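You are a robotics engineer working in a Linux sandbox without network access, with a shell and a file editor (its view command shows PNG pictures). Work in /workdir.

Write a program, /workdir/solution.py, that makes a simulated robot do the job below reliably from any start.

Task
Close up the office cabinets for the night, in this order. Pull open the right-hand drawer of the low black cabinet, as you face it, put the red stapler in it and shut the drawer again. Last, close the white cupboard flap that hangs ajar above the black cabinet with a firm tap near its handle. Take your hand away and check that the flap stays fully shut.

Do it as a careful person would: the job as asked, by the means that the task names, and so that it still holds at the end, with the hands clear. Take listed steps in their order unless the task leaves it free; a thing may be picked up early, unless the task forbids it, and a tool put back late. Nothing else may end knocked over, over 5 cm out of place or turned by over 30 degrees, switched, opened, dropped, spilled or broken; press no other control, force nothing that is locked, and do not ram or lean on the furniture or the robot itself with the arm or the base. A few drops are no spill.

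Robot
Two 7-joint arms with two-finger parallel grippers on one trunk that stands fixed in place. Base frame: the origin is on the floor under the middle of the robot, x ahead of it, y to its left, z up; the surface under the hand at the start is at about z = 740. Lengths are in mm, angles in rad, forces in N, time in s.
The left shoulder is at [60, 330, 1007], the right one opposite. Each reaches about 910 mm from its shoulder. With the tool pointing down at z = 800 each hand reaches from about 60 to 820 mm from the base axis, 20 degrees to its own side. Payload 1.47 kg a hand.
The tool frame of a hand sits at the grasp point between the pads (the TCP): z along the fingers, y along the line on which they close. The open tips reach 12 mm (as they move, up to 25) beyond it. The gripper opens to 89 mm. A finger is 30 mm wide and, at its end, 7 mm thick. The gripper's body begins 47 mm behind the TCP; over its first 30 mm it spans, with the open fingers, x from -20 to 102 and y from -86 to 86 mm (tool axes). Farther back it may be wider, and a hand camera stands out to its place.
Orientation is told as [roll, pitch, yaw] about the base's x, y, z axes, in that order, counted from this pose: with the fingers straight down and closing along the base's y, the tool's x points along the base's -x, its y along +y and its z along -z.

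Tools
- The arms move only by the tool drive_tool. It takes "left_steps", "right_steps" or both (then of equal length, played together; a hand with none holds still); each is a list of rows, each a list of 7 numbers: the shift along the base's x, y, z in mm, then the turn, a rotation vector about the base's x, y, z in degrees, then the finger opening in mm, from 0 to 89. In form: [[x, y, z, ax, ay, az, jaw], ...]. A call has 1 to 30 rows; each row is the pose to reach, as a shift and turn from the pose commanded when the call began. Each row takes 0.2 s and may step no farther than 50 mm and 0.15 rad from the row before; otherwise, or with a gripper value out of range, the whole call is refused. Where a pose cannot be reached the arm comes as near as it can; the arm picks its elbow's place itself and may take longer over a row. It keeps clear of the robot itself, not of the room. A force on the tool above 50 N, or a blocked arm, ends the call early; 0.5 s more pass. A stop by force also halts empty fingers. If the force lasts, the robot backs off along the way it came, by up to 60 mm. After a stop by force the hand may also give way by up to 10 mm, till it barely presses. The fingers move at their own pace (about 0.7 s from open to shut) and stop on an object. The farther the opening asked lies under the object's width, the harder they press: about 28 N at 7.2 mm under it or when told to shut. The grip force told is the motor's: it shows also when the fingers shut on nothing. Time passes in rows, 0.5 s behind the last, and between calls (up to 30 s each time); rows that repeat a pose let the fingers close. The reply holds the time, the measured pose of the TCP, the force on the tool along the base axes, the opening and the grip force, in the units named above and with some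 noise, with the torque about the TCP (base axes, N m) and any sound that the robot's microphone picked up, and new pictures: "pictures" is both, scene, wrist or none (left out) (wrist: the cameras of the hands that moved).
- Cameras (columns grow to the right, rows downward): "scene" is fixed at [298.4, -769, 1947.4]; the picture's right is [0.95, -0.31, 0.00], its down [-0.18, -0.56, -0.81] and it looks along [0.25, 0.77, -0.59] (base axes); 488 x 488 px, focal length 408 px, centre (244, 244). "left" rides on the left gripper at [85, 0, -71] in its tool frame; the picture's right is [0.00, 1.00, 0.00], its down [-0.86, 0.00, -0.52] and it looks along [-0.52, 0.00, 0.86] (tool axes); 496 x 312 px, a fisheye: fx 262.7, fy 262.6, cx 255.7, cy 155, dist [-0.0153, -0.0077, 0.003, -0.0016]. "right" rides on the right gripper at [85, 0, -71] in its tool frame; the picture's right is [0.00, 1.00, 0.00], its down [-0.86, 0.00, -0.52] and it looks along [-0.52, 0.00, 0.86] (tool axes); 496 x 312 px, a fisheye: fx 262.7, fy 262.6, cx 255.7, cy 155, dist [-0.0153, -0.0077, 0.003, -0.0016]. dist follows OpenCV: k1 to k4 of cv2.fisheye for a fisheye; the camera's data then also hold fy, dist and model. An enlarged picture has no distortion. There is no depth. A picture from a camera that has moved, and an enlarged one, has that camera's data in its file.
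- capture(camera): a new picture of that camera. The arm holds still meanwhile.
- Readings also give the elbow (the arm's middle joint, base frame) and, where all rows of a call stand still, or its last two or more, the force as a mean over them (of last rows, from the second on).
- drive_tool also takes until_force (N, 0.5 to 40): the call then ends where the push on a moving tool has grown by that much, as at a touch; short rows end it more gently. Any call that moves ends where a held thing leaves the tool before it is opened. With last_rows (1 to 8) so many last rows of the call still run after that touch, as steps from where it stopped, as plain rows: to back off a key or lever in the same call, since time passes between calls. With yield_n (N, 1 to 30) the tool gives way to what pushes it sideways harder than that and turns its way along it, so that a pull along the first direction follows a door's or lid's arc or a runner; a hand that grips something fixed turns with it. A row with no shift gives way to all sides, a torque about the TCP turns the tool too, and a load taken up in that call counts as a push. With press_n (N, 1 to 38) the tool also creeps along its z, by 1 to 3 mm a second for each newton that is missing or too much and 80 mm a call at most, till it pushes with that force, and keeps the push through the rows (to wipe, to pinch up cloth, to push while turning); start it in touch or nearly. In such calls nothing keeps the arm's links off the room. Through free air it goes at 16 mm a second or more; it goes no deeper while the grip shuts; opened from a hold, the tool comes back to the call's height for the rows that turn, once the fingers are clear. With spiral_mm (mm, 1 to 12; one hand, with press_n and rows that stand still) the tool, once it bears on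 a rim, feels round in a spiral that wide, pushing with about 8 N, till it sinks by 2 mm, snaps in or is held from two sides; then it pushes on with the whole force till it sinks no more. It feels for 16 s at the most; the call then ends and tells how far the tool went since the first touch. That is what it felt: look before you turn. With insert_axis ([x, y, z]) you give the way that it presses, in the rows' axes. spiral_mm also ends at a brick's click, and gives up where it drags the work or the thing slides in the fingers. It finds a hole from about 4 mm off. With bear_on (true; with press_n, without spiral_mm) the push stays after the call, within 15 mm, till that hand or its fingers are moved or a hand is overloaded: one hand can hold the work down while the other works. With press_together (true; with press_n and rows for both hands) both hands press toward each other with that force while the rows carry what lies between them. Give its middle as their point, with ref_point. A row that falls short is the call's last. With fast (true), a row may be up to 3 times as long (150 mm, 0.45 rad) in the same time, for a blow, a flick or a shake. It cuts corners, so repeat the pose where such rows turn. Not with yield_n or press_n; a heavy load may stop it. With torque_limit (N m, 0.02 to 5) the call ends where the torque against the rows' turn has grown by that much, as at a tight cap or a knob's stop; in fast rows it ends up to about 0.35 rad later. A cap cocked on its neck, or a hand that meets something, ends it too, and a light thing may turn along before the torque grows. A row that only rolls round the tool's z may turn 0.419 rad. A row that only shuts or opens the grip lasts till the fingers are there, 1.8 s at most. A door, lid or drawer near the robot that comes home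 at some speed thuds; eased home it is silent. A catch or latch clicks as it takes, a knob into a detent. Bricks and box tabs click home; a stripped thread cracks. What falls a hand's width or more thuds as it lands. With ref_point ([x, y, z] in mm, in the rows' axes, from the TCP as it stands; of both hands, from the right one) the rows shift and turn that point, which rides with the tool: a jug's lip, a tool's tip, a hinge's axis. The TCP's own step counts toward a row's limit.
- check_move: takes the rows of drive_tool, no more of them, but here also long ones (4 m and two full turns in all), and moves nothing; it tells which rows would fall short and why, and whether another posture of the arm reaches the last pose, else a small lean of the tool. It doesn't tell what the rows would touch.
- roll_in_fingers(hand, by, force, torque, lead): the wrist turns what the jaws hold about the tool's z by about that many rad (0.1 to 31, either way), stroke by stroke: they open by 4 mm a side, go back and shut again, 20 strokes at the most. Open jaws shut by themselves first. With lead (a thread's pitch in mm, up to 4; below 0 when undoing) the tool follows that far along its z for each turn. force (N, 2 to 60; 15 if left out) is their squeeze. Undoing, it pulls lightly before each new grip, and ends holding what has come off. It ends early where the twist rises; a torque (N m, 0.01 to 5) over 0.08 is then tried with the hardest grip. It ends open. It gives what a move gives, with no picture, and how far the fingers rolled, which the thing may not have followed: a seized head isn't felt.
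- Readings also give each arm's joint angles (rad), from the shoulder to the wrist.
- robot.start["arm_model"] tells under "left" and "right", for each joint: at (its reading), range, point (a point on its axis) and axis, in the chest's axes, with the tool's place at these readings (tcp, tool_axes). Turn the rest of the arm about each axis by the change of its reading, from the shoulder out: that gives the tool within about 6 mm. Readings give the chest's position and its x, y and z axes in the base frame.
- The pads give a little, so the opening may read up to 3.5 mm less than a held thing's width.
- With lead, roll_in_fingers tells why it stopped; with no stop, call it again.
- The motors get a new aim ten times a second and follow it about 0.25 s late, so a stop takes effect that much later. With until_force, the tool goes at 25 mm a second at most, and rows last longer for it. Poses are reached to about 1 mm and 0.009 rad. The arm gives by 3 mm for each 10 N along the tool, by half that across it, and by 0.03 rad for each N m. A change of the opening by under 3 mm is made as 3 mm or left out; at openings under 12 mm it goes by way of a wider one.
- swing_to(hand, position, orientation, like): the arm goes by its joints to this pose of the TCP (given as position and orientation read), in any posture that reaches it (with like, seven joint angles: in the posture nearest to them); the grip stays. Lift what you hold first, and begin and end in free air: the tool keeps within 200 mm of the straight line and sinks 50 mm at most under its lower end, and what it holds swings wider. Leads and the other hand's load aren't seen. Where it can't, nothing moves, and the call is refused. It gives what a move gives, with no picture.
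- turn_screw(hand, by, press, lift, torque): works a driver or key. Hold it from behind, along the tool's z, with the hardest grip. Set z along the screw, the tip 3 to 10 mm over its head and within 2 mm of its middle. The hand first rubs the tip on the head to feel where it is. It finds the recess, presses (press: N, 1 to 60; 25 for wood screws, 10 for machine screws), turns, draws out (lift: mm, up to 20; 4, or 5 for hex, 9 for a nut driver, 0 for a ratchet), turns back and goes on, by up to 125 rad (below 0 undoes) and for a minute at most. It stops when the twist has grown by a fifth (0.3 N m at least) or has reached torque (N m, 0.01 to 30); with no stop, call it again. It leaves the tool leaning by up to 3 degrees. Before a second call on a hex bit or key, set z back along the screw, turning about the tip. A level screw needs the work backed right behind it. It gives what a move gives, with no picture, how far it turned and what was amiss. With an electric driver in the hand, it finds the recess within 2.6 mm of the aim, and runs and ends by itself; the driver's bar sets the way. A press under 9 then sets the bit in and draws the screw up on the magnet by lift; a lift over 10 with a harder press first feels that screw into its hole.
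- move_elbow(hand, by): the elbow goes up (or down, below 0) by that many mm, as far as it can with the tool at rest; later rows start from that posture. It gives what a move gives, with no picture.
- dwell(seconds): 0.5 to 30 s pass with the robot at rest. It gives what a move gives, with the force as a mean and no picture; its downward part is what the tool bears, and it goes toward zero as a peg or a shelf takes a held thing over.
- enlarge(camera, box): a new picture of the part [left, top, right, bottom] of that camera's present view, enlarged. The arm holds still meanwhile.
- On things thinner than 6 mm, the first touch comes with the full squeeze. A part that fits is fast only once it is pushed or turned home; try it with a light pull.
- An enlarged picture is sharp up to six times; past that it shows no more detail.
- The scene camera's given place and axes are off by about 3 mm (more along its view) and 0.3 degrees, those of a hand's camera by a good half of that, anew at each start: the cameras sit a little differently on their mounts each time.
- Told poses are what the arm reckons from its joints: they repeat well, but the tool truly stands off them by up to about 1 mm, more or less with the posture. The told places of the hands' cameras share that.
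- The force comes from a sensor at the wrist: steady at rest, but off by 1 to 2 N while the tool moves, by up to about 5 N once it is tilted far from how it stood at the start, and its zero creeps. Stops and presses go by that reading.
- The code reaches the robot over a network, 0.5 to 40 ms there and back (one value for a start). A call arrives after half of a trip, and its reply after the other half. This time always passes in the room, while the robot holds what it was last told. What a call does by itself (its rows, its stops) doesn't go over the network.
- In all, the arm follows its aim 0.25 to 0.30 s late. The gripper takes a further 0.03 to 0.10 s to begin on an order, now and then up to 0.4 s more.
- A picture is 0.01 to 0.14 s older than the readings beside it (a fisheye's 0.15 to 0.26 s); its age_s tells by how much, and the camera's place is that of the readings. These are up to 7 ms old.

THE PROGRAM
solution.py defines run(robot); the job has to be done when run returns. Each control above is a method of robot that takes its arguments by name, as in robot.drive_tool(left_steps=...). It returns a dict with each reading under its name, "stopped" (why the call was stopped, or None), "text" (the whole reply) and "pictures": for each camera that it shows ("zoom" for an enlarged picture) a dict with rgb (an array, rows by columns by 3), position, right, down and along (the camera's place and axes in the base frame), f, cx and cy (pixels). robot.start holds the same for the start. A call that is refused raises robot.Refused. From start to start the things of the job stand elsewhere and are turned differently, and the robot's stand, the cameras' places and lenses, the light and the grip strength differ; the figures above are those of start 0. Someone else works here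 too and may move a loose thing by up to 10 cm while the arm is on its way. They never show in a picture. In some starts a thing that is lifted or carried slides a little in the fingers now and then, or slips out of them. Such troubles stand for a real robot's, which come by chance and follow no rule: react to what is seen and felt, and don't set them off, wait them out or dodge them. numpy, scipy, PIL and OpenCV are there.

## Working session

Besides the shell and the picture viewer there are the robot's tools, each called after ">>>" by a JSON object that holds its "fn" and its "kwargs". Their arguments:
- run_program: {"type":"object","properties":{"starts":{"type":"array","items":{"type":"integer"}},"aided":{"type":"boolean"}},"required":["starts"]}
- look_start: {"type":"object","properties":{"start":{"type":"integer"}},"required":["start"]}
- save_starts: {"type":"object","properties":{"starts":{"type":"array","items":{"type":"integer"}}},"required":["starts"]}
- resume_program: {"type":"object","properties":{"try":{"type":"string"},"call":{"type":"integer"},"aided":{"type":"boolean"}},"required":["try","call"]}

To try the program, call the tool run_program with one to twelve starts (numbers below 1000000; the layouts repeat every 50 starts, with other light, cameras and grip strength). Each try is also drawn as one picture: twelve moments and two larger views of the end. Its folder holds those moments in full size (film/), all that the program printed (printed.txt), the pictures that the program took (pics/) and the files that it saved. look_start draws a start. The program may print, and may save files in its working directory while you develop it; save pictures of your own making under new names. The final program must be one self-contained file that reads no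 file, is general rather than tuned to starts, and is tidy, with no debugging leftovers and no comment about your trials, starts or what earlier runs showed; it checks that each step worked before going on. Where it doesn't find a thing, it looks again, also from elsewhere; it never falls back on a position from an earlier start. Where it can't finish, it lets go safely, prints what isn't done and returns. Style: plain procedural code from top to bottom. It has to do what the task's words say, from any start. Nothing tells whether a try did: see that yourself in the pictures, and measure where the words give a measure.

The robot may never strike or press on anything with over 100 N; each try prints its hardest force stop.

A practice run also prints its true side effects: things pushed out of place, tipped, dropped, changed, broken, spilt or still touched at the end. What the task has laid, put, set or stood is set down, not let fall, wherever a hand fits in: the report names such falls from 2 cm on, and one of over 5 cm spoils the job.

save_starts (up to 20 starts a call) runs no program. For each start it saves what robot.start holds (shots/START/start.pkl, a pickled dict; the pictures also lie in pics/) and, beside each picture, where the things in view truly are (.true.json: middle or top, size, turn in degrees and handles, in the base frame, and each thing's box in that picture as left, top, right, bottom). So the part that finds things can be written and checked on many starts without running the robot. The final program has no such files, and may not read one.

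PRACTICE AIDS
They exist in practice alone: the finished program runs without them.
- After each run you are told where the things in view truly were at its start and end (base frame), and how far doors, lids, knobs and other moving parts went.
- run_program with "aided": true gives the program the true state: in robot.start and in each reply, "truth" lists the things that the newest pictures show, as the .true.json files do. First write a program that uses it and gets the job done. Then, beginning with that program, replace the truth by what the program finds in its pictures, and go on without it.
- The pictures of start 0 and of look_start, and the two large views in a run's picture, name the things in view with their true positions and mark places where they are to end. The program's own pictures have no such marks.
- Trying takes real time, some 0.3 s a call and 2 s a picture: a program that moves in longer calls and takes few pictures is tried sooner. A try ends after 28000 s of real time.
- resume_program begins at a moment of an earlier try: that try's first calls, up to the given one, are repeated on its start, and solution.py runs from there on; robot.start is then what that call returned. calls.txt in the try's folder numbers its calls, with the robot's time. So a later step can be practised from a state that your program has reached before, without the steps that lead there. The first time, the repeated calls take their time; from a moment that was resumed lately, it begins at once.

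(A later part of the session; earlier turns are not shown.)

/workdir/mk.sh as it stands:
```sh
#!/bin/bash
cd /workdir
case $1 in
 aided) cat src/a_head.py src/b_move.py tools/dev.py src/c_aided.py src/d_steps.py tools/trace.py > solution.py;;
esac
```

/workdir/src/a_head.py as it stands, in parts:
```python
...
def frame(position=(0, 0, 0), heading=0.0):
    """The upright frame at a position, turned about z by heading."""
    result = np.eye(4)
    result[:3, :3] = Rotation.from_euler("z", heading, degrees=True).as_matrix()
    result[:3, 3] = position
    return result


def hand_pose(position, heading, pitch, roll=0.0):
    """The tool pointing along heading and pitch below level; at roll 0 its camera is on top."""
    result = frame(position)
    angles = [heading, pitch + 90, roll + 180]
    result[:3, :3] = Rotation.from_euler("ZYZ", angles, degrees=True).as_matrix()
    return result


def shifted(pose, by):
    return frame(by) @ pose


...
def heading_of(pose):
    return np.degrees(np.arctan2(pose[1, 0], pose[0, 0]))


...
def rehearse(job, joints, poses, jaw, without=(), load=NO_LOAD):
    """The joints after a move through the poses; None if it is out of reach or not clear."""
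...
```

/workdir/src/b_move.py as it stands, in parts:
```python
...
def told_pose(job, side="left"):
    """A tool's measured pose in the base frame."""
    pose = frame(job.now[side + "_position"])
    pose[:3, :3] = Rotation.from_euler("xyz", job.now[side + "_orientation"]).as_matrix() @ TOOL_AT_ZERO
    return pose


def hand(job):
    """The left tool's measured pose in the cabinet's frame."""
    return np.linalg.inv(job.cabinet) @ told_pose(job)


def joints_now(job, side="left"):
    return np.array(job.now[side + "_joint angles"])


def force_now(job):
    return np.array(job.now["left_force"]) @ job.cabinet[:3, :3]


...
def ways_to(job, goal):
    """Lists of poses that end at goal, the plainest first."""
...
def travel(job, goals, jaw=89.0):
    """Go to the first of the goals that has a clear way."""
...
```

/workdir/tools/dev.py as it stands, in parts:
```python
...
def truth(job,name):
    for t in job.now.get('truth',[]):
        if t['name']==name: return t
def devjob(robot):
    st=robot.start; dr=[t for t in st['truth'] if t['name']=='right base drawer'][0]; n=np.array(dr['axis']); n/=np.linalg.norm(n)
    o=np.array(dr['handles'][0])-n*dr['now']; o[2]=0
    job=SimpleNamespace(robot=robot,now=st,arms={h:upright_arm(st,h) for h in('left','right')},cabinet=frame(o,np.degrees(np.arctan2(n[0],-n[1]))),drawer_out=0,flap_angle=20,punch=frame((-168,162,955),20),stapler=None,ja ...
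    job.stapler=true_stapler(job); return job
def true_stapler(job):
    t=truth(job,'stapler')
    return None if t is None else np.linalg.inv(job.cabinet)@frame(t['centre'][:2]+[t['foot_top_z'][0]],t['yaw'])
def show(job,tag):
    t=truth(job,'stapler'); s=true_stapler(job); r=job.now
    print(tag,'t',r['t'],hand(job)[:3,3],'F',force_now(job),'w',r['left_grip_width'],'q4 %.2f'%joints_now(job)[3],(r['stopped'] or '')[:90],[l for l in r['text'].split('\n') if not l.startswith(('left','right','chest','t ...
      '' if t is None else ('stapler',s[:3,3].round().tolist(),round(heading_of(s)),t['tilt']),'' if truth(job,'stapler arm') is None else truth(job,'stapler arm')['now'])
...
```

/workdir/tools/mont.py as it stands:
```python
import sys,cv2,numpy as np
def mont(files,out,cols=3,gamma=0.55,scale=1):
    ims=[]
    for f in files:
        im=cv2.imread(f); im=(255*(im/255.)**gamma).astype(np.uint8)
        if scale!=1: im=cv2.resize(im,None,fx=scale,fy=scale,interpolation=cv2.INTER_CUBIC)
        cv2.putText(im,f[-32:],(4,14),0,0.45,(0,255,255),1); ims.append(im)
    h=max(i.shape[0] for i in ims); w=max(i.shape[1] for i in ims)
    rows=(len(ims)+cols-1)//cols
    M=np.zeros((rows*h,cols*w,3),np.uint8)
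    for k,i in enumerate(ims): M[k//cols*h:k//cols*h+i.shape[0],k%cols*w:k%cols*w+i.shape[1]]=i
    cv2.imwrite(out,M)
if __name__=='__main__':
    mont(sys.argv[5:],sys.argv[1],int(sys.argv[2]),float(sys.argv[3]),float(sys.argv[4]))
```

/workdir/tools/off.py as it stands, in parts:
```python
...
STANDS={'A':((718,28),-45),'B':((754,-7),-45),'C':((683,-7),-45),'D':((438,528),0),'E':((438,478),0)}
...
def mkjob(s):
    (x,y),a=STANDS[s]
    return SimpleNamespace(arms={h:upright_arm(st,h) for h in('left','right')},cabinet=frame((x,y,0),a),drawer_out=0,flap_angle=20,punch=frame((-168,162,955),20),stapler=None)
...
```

>>> {"fn": "run_program", "kwargs": {"starts": [0], "aided": true}}

```text
start 0: the program ran to its end; ended at 90 s after 41 calls; force stops 0; side effects: none; picture: runs/013_start0/film.png
truly, at the start (base frame, mm): right base drawer middle [864.0, 174.0, 841.0], slid to 0.0 (shut 0.0, open 374.0); stapler middle [824.0, 18.0, 971.0], turned 133.0 degrees; right cupboard flap middle [687.0, 285.0, 1580.0], turned to 20.0 degrees (shut 0.0, open 85.0); price list middle [544.0, 375.0, 959.0], turned 39.0 degrees; colour meter middle [442.0, -397.0, 855.0], turned -105.0 degrees; service log middle [283.0, 636.0, 961.0], turned 45.0 degrees; hole punch lever middle [710.0, 252.0, 1013.0], turned to -0.0 degrees (shut 0.0, open 16.0)
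truly, at the end (base frame, mm): right base drawer middle [864.0, 174.0, 841.0], slid to -0.0 (shut 0.0, open 374.0); stapler middle [854.0, 162.0, 828.0], turned 133.0 degrees; right cupboard flap middle [737.0, 336.0, 1571.0], turned to 0.0 degrees (shut 0.0, open 85.0); mains cable spool middle [417.0, -785.0, 925.0], turned -135.0 degrees
truly, parts that move: right base drawer slides from 0 (shut) to 374 (open) mm: 0 at the start, 0 to 295.6 on the way, -0 at the end; right cupboard flap turns from 0 (shut) to 85 (open) degrees: 20 at the start, 0 to 20 on the way, 0 at the end; hole punch lever turns from 0 (shut) to 16 (open) degrees: -0 at the start, -0 to -0 on the way, -0 at the end; stapler arm turns from 0 (shut) to 9 (open) degrees: -0 at the start, -0 to 0.5 on the way, -0 at the end; right base door turns from 0 (shut) to 100 (open) degrees: 0 at the start, 0 to 0 on the way, 0 at the end; middle base drawer slides from 0 (shut) to 374 (open) mm: 0 at the start, 0 to 0 on the way, 0 at the end
y t45 n1 [  82.   68. 1026.] miss 2 F [ 0.  0. -3.] w 35.7 q [ 0.3  0.9 -0.   0.8  0.4  0.8 -0.7]   
   play t47 n8 [  -1. -106. 1024.] miss 1 F [ 0.  0. -3.] w 35.7 q [ 0.6  0.3 -0.   1.8  0.4  0.4 -0.6]   
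   play t49 n6 [   1. -105.  883.] miss 1 F [ 0.  0. -2.] w 35.7 q [ 0.4  0.6  0.2  1.8  0.7  0.  -0.9]   
   play t51 n4 [   0. -105.  859.] miss 10 F [ 0.  0. -1.] w 35.7 q [ 0.4  0.6  0.3  1.8  0.7 -0.  -1. ] {'until_force': 4} stopped in row 4 (left hand): the force on the tool changed by as much as was asked; the commanded p 
   play t53 n3 [  -0. -105.  859.] miss 1 F [ 0.  0. -0.] w 79.2 q [ 0.4  0.6  0.3  1.8  0.7 -0.  -1. ]   
   play t55 n4 [ -34. -105.  970.] miss 1 F [ 0.  0. -0.] w 79.2 q [ 0.4  0.3  0.2  2.   0.6  0.2 -0.8]   
   play t56 n7 [-109. -109. 1151.] miss 1 F [ 1.  0. -0.] w 88.8 q [ 1.1 -0.1 -0.4  2.  -0.9  0.7  1.2]   
find t 56.5 [-109.32 -109.04 1150.9 ] F [ 0.78  0.49 -0.2 ] w 88.8 q4 1.96   ('stapler', [1.0, -105.0, 812.0], 178, 0) -0.0
   play t61 n13 [-160. -318.  866.] miss 1 F [1. 0. 0.] w 0.0 q [ 1.3  0.5 -0.   1.9 -1.1  1.3  2.4]   
   play t75 n23 [-160.    4.  866.] miss 11 F [ 0. -1.  0.] w 0.0 q [ 0.9  0.4 -0.4  2.2 -1.7  0.8  2.5] {'until_force': 12} stopped in row 23 (left hand): the force on the tool changed by as much as was asked; the commanded  ['heard: thud']
   play t76 n2 [-161.  -65.  866.] miss 2 F [ 0.  1. -0.] w 0.0 q [ 1.   0.4 -0.3  2.2 -1.6  0.9  2.5]   
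off t 76.4 [-160.58  -64.56  866.3 ] F [ 0.42  0.71 -0.1 ] w 0.0 q4 2.20   ('stapler', [1.0, 191.0, 812.0], 178, 0) -0.0
   play t78 n7 [-109. -111. 1129.] miss 2 F [0. 1. 0.] w 88.8 q [ 0.9 -0.1 -0.3  2.  -0.8  0.7  1.2]   
drawer t 78.4 [-109.32 -111.3  1129.4 ] F [0.42 0.57 0.1 ] w 88.8 q4 1.96   ('stapler', [1.0, 191.0, 812.0], 178, 0) -0.0
drawer -0.0
   play t81 n12 [-400.  -30. 1490.] miss 0 F [ 1.  0. -0.] w 0.0 q [ 0.8 -0.6  0.   1.8 -1.5  1.4  1.2]   
flap t 81.4 [-400.08  -30.12 1490.4 ] F [ 0.99  0.28 -0.3 ] w 0.0 q4 1.85   ('stapler', [1.0, 191.0, 812.0], 178, 0) 
flap 20.0
   play t83 n6 [-219.   60. 1504.] miss 2 F [1. 0. 0.] w 0.0 q [ 0.7  0.  -0.1  1.3 -1.4  1.2  1.2]   
   play t85 n5 [-218.   59. 1502.] miss 2 F [1. 1. 0.] w 0.0 q [ 0.7 -0.  -0.1  1.3 -1.4  1.2  1.2] {'fast': True}  ['heard: thud']
   play t90 n6 [-399.  -30. 1490.] miss 1 F [ 1.  0. -0.] w 0.0 q [ 0.8 -0.6  0.   1.9 -1.5  1.4  1.2]   
flap t 89.9 [-398.74  -29.63 1489.5 ] F [ 1.06  0.21 -0.1 ] w 0.0 q4 1.85   ('stapler', [1.0, 191.0, 812.0], 178, 0) 
flap 0.0
```

View /workdir/runs/013_start0/film.png

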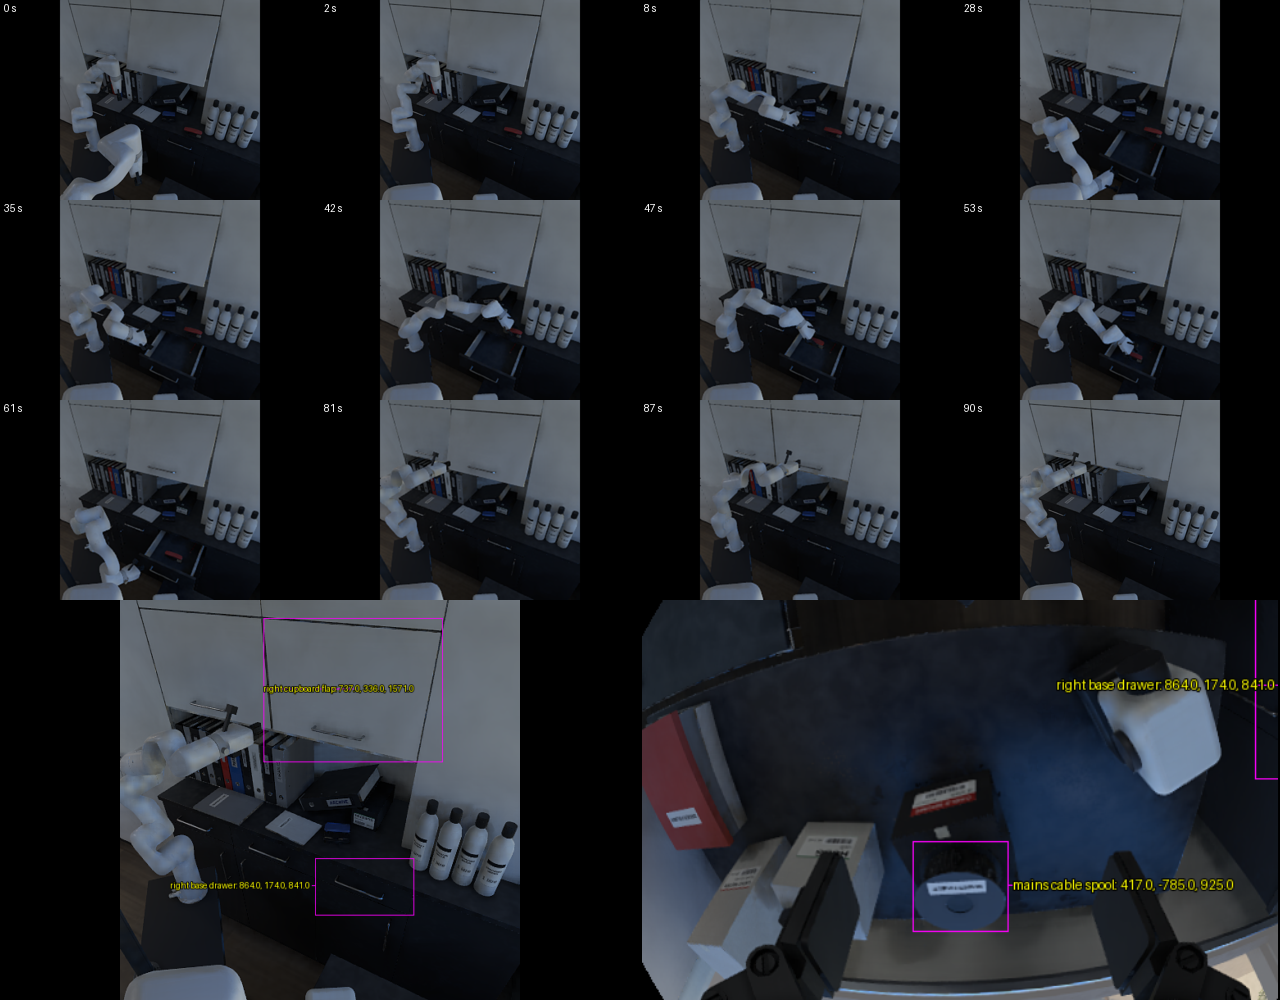

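```bash
cd /workdir && cut -c1-190 runs/013_start0/printed.txt | head -40; ls runs/013_start0 runs/013_start0/pics
```

```text
   play t8 n26 [-109. -111. 1151.] miss 2 F [ 0.  0. -0.] w 88.8 q [ 0.9 -0.1 -0.2  2.  -0.9  0.7  1.2]   
over t 8.1 [-109.04 -111.02 1151.  ] F [ 0.49  0.21 -0.1 ] w 88.8 q4 1.96   ('stapler', [82.0, 68.0, 955.0], 178, 0) -0.0
overzoom t 8.1 [-109.04 -111.02 1151.  ] F [ 0.49  0.21 -0.1 ] w 88.8 q4 1.96   ('stapler', [82.0, 68.0, 955.0], 178, 0) -0.0
   play t11 n11 [-83. -87. 892.] miss 1 F [ 0.  0. -0.] w 37.5 q [ 1.   0.5 -0.2  1.9 -1.5  1.   0.8]   
prehandle t 10.9 [-82.52 -86.9  891.5 ] F [ 0.49  0.35 -0.3 ] w 37.5 q4 1.91   ('stapler', [82.0, 68.0, 955.0], 178, 0) -0.0
   play t12 n2 [-65. -39. 873.] miss 1 F [ 0.  0. -0.] w 37.5 q [ 0.9  0.6 -0.3  1.8 -1.5  0.9  0.8]   
   play t14 n1 [-53.  -8. 861.] miss 0 F [0. 0. 0.] w 37.5 q [ 0.9  0.7 -0.3  1.8 -1.6  0.9  0.8] {'until_force': 8}  
   play t16 n3 [-53.  -8. 861.] miss 0 F [0. 0. 0.] w 12.0 q [ 0.9  0.7 -0.3  1.7 -1.6  0.9  0.9] {'yield_n': 4}  
   play t28 n21 [ -53. -304.  861.] miss 4 F [-2.  4.  0.] w 11.7 q [ 1.3  0.8 -0.1  1.5 -1.2  1.4  0.8] {'until_force': 25}  
   play t30 n3 [ -53. -304.  861.] miss 0 F [ 1.  0. -0.] w 38.4 q [ 1.3  0.8 -0.1  1.5 -1.2  1.4  0.8]   
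   play t32 n6 [-124. -339. 1037.] miss 4 F [ 1.  0. -0.] w 38.4 q [ 1.3  0.4  0.   1.7 -1.2  1.6  0.6]   
off t 31.8 [-124.03 -339.13 1036.7 ] F [ 0.71  0.42 -0.2 ] w 38.4 q4 1.68   ('stapler', [82.0, 68.0, 955.0], 178, 0) 
   play t35 n11 [-110. -273. 1131.] miss 1 F [ 0.  0. -0.] w 88.8 q [ 1.1 -0.  -0.1  1.9 -0.9  1.   1.4]   
drawer t 34.6 [-110.17 -272.8  1130.8 ] F [ 0.49  0.21 -0.1 ] w 88.8 q4 1.86   ('stapler', [82.0, 68.0, 955.0], 178, 0) -0.0
drawer 295.6
   play t36 n5 [-110. -110. 1150.] miss 1 F [ 0. -0. -0.] w 88.8 q [ 0.9 -0.1 -0.2  2.  -0.9  0.7  1.2]   
find t 36.1 [-109.88 -110.45 1149.7 ] F [ 0.42 -0.42 -0.1 ] w 88.8 q4 1.97   ('stapler', [82.0, 68.0, 955.0], 178, 0) -0.0
   play t38 n7 [  34.   69. 1073.] miss 1 F [-0.  0. -0.] w 79.5 q [ 0.3  0.7 -0.   1.1  0.5  0.8 -0.8]   
see t 38.4 [  34.44   68.66 1073.3 ] F [-0.    0.28 -0.1 ] w 79.5 q4 1.09   ('stapler', [82.0, 68.0, 955.0], 178, 0) -0.0
   play t40 n2 [  59.   68. 1030.] miss 2 F [ 0.  0. -0.] w 80.1 q [ 0.3  0.8  0.   1.   0.5  0.7 -0.8]   
   play t42 n1 [  82.   67. 1001.] miss 2 F [ 0.  0. -0.] w 79.5 q [ 0.3  0.9  0.   0.9  0.5  0.7 -0.8] {'until_force': 4}  
   play t43 n3 [  82.   67. 1001.] miss 0 F [0. 0. 0.] w 35.7 q [ 0.3  0.9 -0.   0.9  0.5  0.7 -0.7]   
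   play t45 n1 [  82.   68. 1026.] miss 2 F [ 0.  0. -3.] w 35.7 q [ 0.3  0.9 -0.   0.8  0.4  0.8 -0.7]   
   play t47 n8 [  -1. -106. 1024.] miss 1 F [ 0.  0. -3.] w 35.7 q [ 0.6  0.3 -0.   1.8  0.4  0.4 -0.6]   
   play t49 n6 [   1. -105.  883.] miss 1 F [ 0.  0. -2.] w 35.7 q [ 0.4  0.6  0.2  1.8  0.7  0.  -0.9]   
   play t51 n4 [   0. -105.  859.] miss 10 F [ 0.  0. -1.] w 35.7 q [ 0.4  0.6  0.3  1.8  0.7 -0.  -1. ] {'until_force': 4} stopped in row 4 (left hand): the force on the tool changed by as 
   play t53 n3 [  -0. -105.  859.] miss 1 F [ 0.  0. -0.] w 79.2 q [ 0.4  0.6  0.3  1.8  0.7 -0.  -1. ]   
   play t55 n4 [ -34. -105.  970.] miss 1 F [ 0.  0. -0.] w 79.2 q [ 0.4  0.3  0.2  2.   0.6  0.2 -0.8]   
   play t56 n7 [-109. -109. 1151.] miss 1 F [ 1.  0. -0.] w 88.8 q [ 1.1 -0.1 -0.4  2.  -0.9  0.7  1.2]   
find t 56.5 [-109.32 -109.04 1150.9 ] F [ 0.78  0.49 -0.2 ] w 88.8 q4 1.96   ('stapler', [1.0, -105.0, 812.0], 178, 0) -0.0
   play t61 n13 [-160. -318.  866.] miss 1 F [1. 0. 0.] w 0.0 q [ 1.3  0.5 -0.   1.9 -1.1  1.3  2.4]   
   play t75 n23 [-160.    4.  866.] miss 11 F [ 0. -1.  0.] w 0.0 q [ 0.9  0.4 -0.4  2.2 -1.7  0.8  2.5] {'until_force': 12} stopped in row 23 (left hand): the force on the tool changed by a
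   play t76 n2 [-161.  -65.  866.] miss 2 F [ 0.  1. -0.] w 0.0 q [ 1.   0.4 -0.3  2.2 -1.6  0.9  2.5]   
off t 76.4 [-160.58  -64.56  866.3 ] F [ 0.42  0.71 -0.1 ] w 0.0 q4 2.20   ('stapler', [1.0, 191.0, 812.0], 178, 0) -0.0
   play t78 n7 [-109. -111. 1129.] miss 2 F [0. 1. 0.] w 88.8 q [ 0.9 -0.1 -0.3  2.  -0.8  0.7  1.2]   
drawer t 78.4 [-109.32 -111.3  1129.4 ] F [0.42 0.57 0.1 ] w 88.8 q4 1.96   ('stapler', [1.0, 191.0, 812.0], 178, 0) -0.0
drawer -0.0
   play t81 n12 [-400.  -30. 1490.] miss 0 F [ 1.  0. -0.] w 0.0 q [ 0.8 -0.6  0.   1.8 -1.5  1.4  1.2]   
flap t 81.4 [-400.08  -30.12 1490.4 ] F [ 0.99  0.28 -0.3 ] w 0.0 q4 1.85   ('stapler', [1.0, 191.0, 812.0], 178, 0) 
flap 20.0
runs/013_start0:
calls.txt
data.pkl
film
film.png
pics
printed.txt
solution.py

runs/013_start0/pics:
000_left.json
000_left.png
000_right.json
000_right.png
000_scene.json
000_scene.png
001_scene.json
001_scene.png
004_left.json
004_left.png
005_zoom.json
005_zoom.png
007_left.json
007_left.png
018_left.json
018_left.png
020_left.json
020_left.png
022_left.json
022_left.png
036_left.json
036_left.png
043_left.json
043_left.png
046_left.json
046_left.png
052_left.json
052_left.png
```

```bash
cd /workdir && P=runs/013_start0/pics && python3 tools/mont.py tmp/m.png 3 0.6 1 $P/004_left.png $P/007_left.png $P/018_left.png $P/020_left.png $P/022_left.png $P/036_left.png $P/043_left.png $P/046_left.png $P/052_left.png
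```

```text
(no output)
```

View /workdir/tmp/m.png

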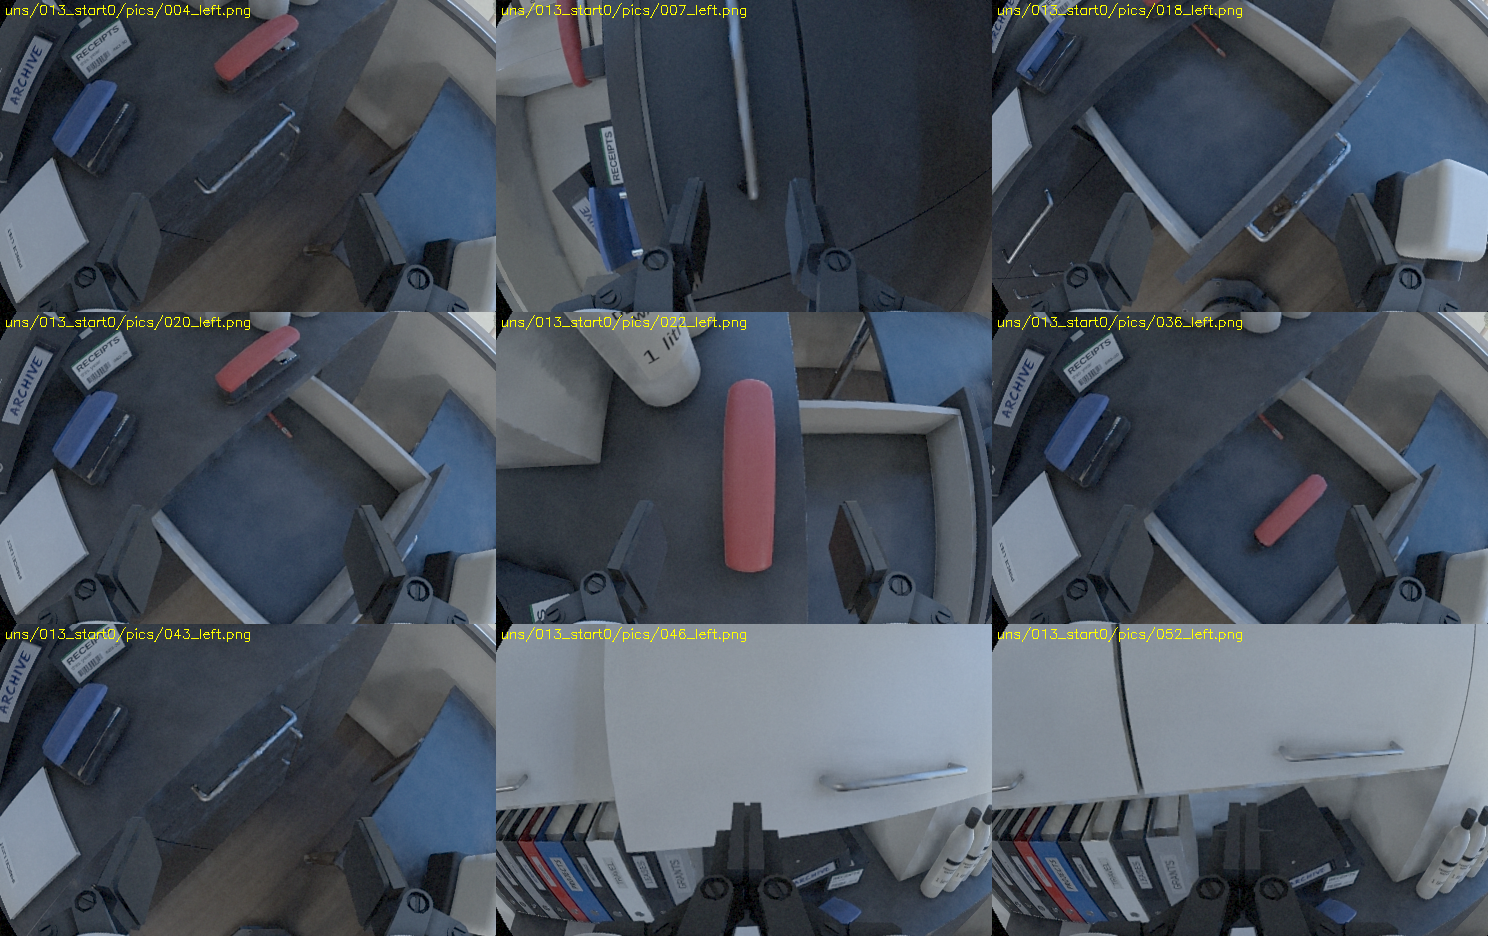

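```bash
cd /workdir && cat > tmp/t1.py <<'E'
exec(open('/workdir/tools/off.py').read())
exec(open('/workdir/src/b_move.py').read())
base=dict(STANDS)
for k,((x,y),a) in base.items():
    for dx,dy in((50,0),(-50,0),(0,50),(0,-50)):
        d=frame((0,0,0),a)[:2,:2]@(dx,dy); STANDS[k+'%+d%+d'%(dx,dy)]=((x+d[0],y+d[1]),a)
for OV in [((-110, -110, 1190), 45, 28),((-90, -100, 1190), 45, 30),((-80, -110, 1180), 50, 30)]:
  OVERVIEW = hand_pose(*OV); print(OV); out=[]
  for s in STANDS:
    job=mkjob(s); job.now=st; job.jaw=89
    t=time.time(); r=None
    for n,way in enumerate(ways_to(job,OVERVIEW)):
        r=rehearse(job,q_start,way,89)
        if r is not None: break
    out.append('%s:%s'%(s,'X' if r is None else '%d(q4 %.1f)'%(n,r[3])))
  print(' '.join(out))
print(job.arms['left'].range.T)
E
python3 tmp/t1.py
```

```text
((-110, -110, 1190), 45, 28)
A:4(q4 2.0) B:4(q4 1.8) C:4(q4 2.0) D:4(q4 2.7) E:4(q4 2.7) A+50+0:4(q4 1.8) A-50+0:4(q4 2.1) A+0+50:4(q4 2.0) A+0-50:4(q4 2.0) B+50+0:4(q4 1.6) B-50+0:4(q4 2.0) B+0+50:4(q4 1.8) B+0-50:4(q4 1.8) C+50+0:4(q4 1.8) C-50+0:4(q4 2.1) C+0+50:4(q4 2.0) C+0-50:7(q4 1.9) D+50+0:4(q4 2.6) D-50+0:4(q4 2.7) D+0+50:4(q4 2.7) D+0-50:4(q4 2.7) E+50+0:4(q4 2.6) E-50+0:4(q4 2.7) E+0+50:4(q4 2.7) E+0-50:4(q4 2.6)
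((-90, -100, 1190), 45, 30)
A:4(q4 1.9) B:4(q4 1.7) C:4(q4 1.9) D:4(q4 2.7) E:4(q4 2.6) A+50+0:4(q4 1.7) A-50+0:4(q4 2.1) A+0+50:4(q4 1.9) A+0-50:4(q4 1.9) B+50+0:4(q4 1.5) B-50+0:4(q4 1.9) B+0+50:4(q4 1.7) B+0-50:4(q4 1.7) C+50+0:4(q4 1.7) C-50+0:4(q4 2.1) C+0+50:4(q4 1.9) C+0-50:7(q4 1.9) D+50+0:4(q4 2.6) D-50+0:4(q4 2.7) D+0+50:4(q4 2.7) D+0-50:4(q4 2.6) E+50+0:4(q4 2.5) E-50+0:4(q4 2.7) E+0+50:4(q4 2.7) E+0-50:4(q4 2.5)
((-80, -110, 1180), 50, 30)
A:4(q4 1.8) B:4(q4 1.6) C:4(q4 1.8) D:4(q4 2.6) E:4(q4 2.6) A+50+0:4(q4 1.6) A-50+0:4(q4 2.0) A+0+50:4(q4 1.8) A+0-50:4(q4 1.8) B+50+0:4(q4 1.4) B-50+0:4(q4 1.8) B+0+50:4(q4 1.6) B+0-50:4(q4 1.6) C+50+0:4(q4 1.6) C-50+0:4(q4 2.0) C+0+50:4(q4 1.8) C+0-50:7(q4 1.8) D+50+0:4(q4 2.5) D-50+0:4(q4 2.7) D+0+50:4(q4 2.7) D+0-50:4(q4 2.6) E+50+0:4(q4 2.5) E-50+0:4(q4 2.6) E+0+50:4(q4 2.6) E+0-50:4(q4 2.5)
[[-3.05 -2.02 -3.05 -0.05 -3.05 -1.66 -3.05]
 [ 3.05  2.06  3.05  3.16  3.05  3.11  3.05]]
```

```bash
cd /workdir && cat > tools/trace.py <<'E'
_play=play
_log=open('trace.txt','w')
def log(*a): print(*a,file=_log); _log.flush()
def play(job,side,steps,jaw,**o):
    s=_play(job,side,steps,jaw,**o)
    if job.cabinet is not None and side=='left':
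        r=job.now; e=np.linalg.norm(told_pose(job)[:3,3]-steps[-1][:3,3])
        log('   play t%.0f n%d'%(r['t'],len(steps)),hand(job)[:3,3].round(),'miss %.0f'%e,'F',force_now(job).round(1),'w',r['left_grip_width'],'q',joints_now(job).round(1),o or '',(s or '')[:100],[l for l in r['text'].split('\n') if not l.startswith(('left','right','chest','t:','pictures','stopped'))] or '')
    return s
E
sed -i "s/^    print(tag,'t'/    log(tag,'t'/" tools/dev.py
cat > src/c_aided.py <<'E'

OVERVIEW = hand_pose((-90, -100, 1190), 45, 30)
DATA=[]
def grab(job,tag,box=None,cam='left'):
    if box is None: r=job.robot.capture(camera=cam); pic=r['pictures'][cam]
    else: r=job.robot.enlarge(camera=cam,box=box); pic=r['pictures']['zoom']
    job.now={**job.now,'truth':r['truth']}
    DATA.append(dict(tag=tag,pic=pic,truth=r['truth'],cabinet=job.cabinet,now={k:v for k,v in job.now.items() if k not in('pictures','arm_model')})); pickle.dump(DATA,open('data.pkl','wb'))
    show(job,tag)
def find_cabinet(job):
    j=devjob(job.robot); job.cabinet,job.punch,job.stapler=j.cabinet,j.punch,j.stapler
    DATA.append(dict(tag='scene',pic=job.now['pictures']['scene'],truth=job.now['truth'],cabinet=job.cabinet,now={k:v for k,v in job.now.items() if k not in('pictures','arm_model')}))
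    travel(job,[OVERVIEW]); grab(job,'over')
def handle_offset(job):
    return (0,0,0)
def measure_drawer(job):
    travel(job,[shifted(OVERVIEW,(0,-job.drawer_out*0.7,0))]); grab(job,'drawer'); job.drawer_out=truth(job,'right base drawer')['now']
def see_stapler(job):
    grab(job,'see'); return true_stapler(job)
def find_stapler(job):
    travel(job,[OVERVIEW]); grab(job,'find'); job.stapler=true_stapler(job); s=job.stapler; print('stapler',s[:3,3].round(),round(heading_of(s)),truth(job,'stapler')['tilt'],end='; ')
def measure_flap(job):
    travel(job,[hand_pose((x,-30,1490),h,0) for x,h in((-400,80),(-330,80),(-300,70))],89); grab(job,'flap'); job.flap_angle=truth(job,'right cupboard flap')['now']; print('flap',job.flap_angle,end='; ')
E
./mk.sh aided
```

```text
(no output)
```

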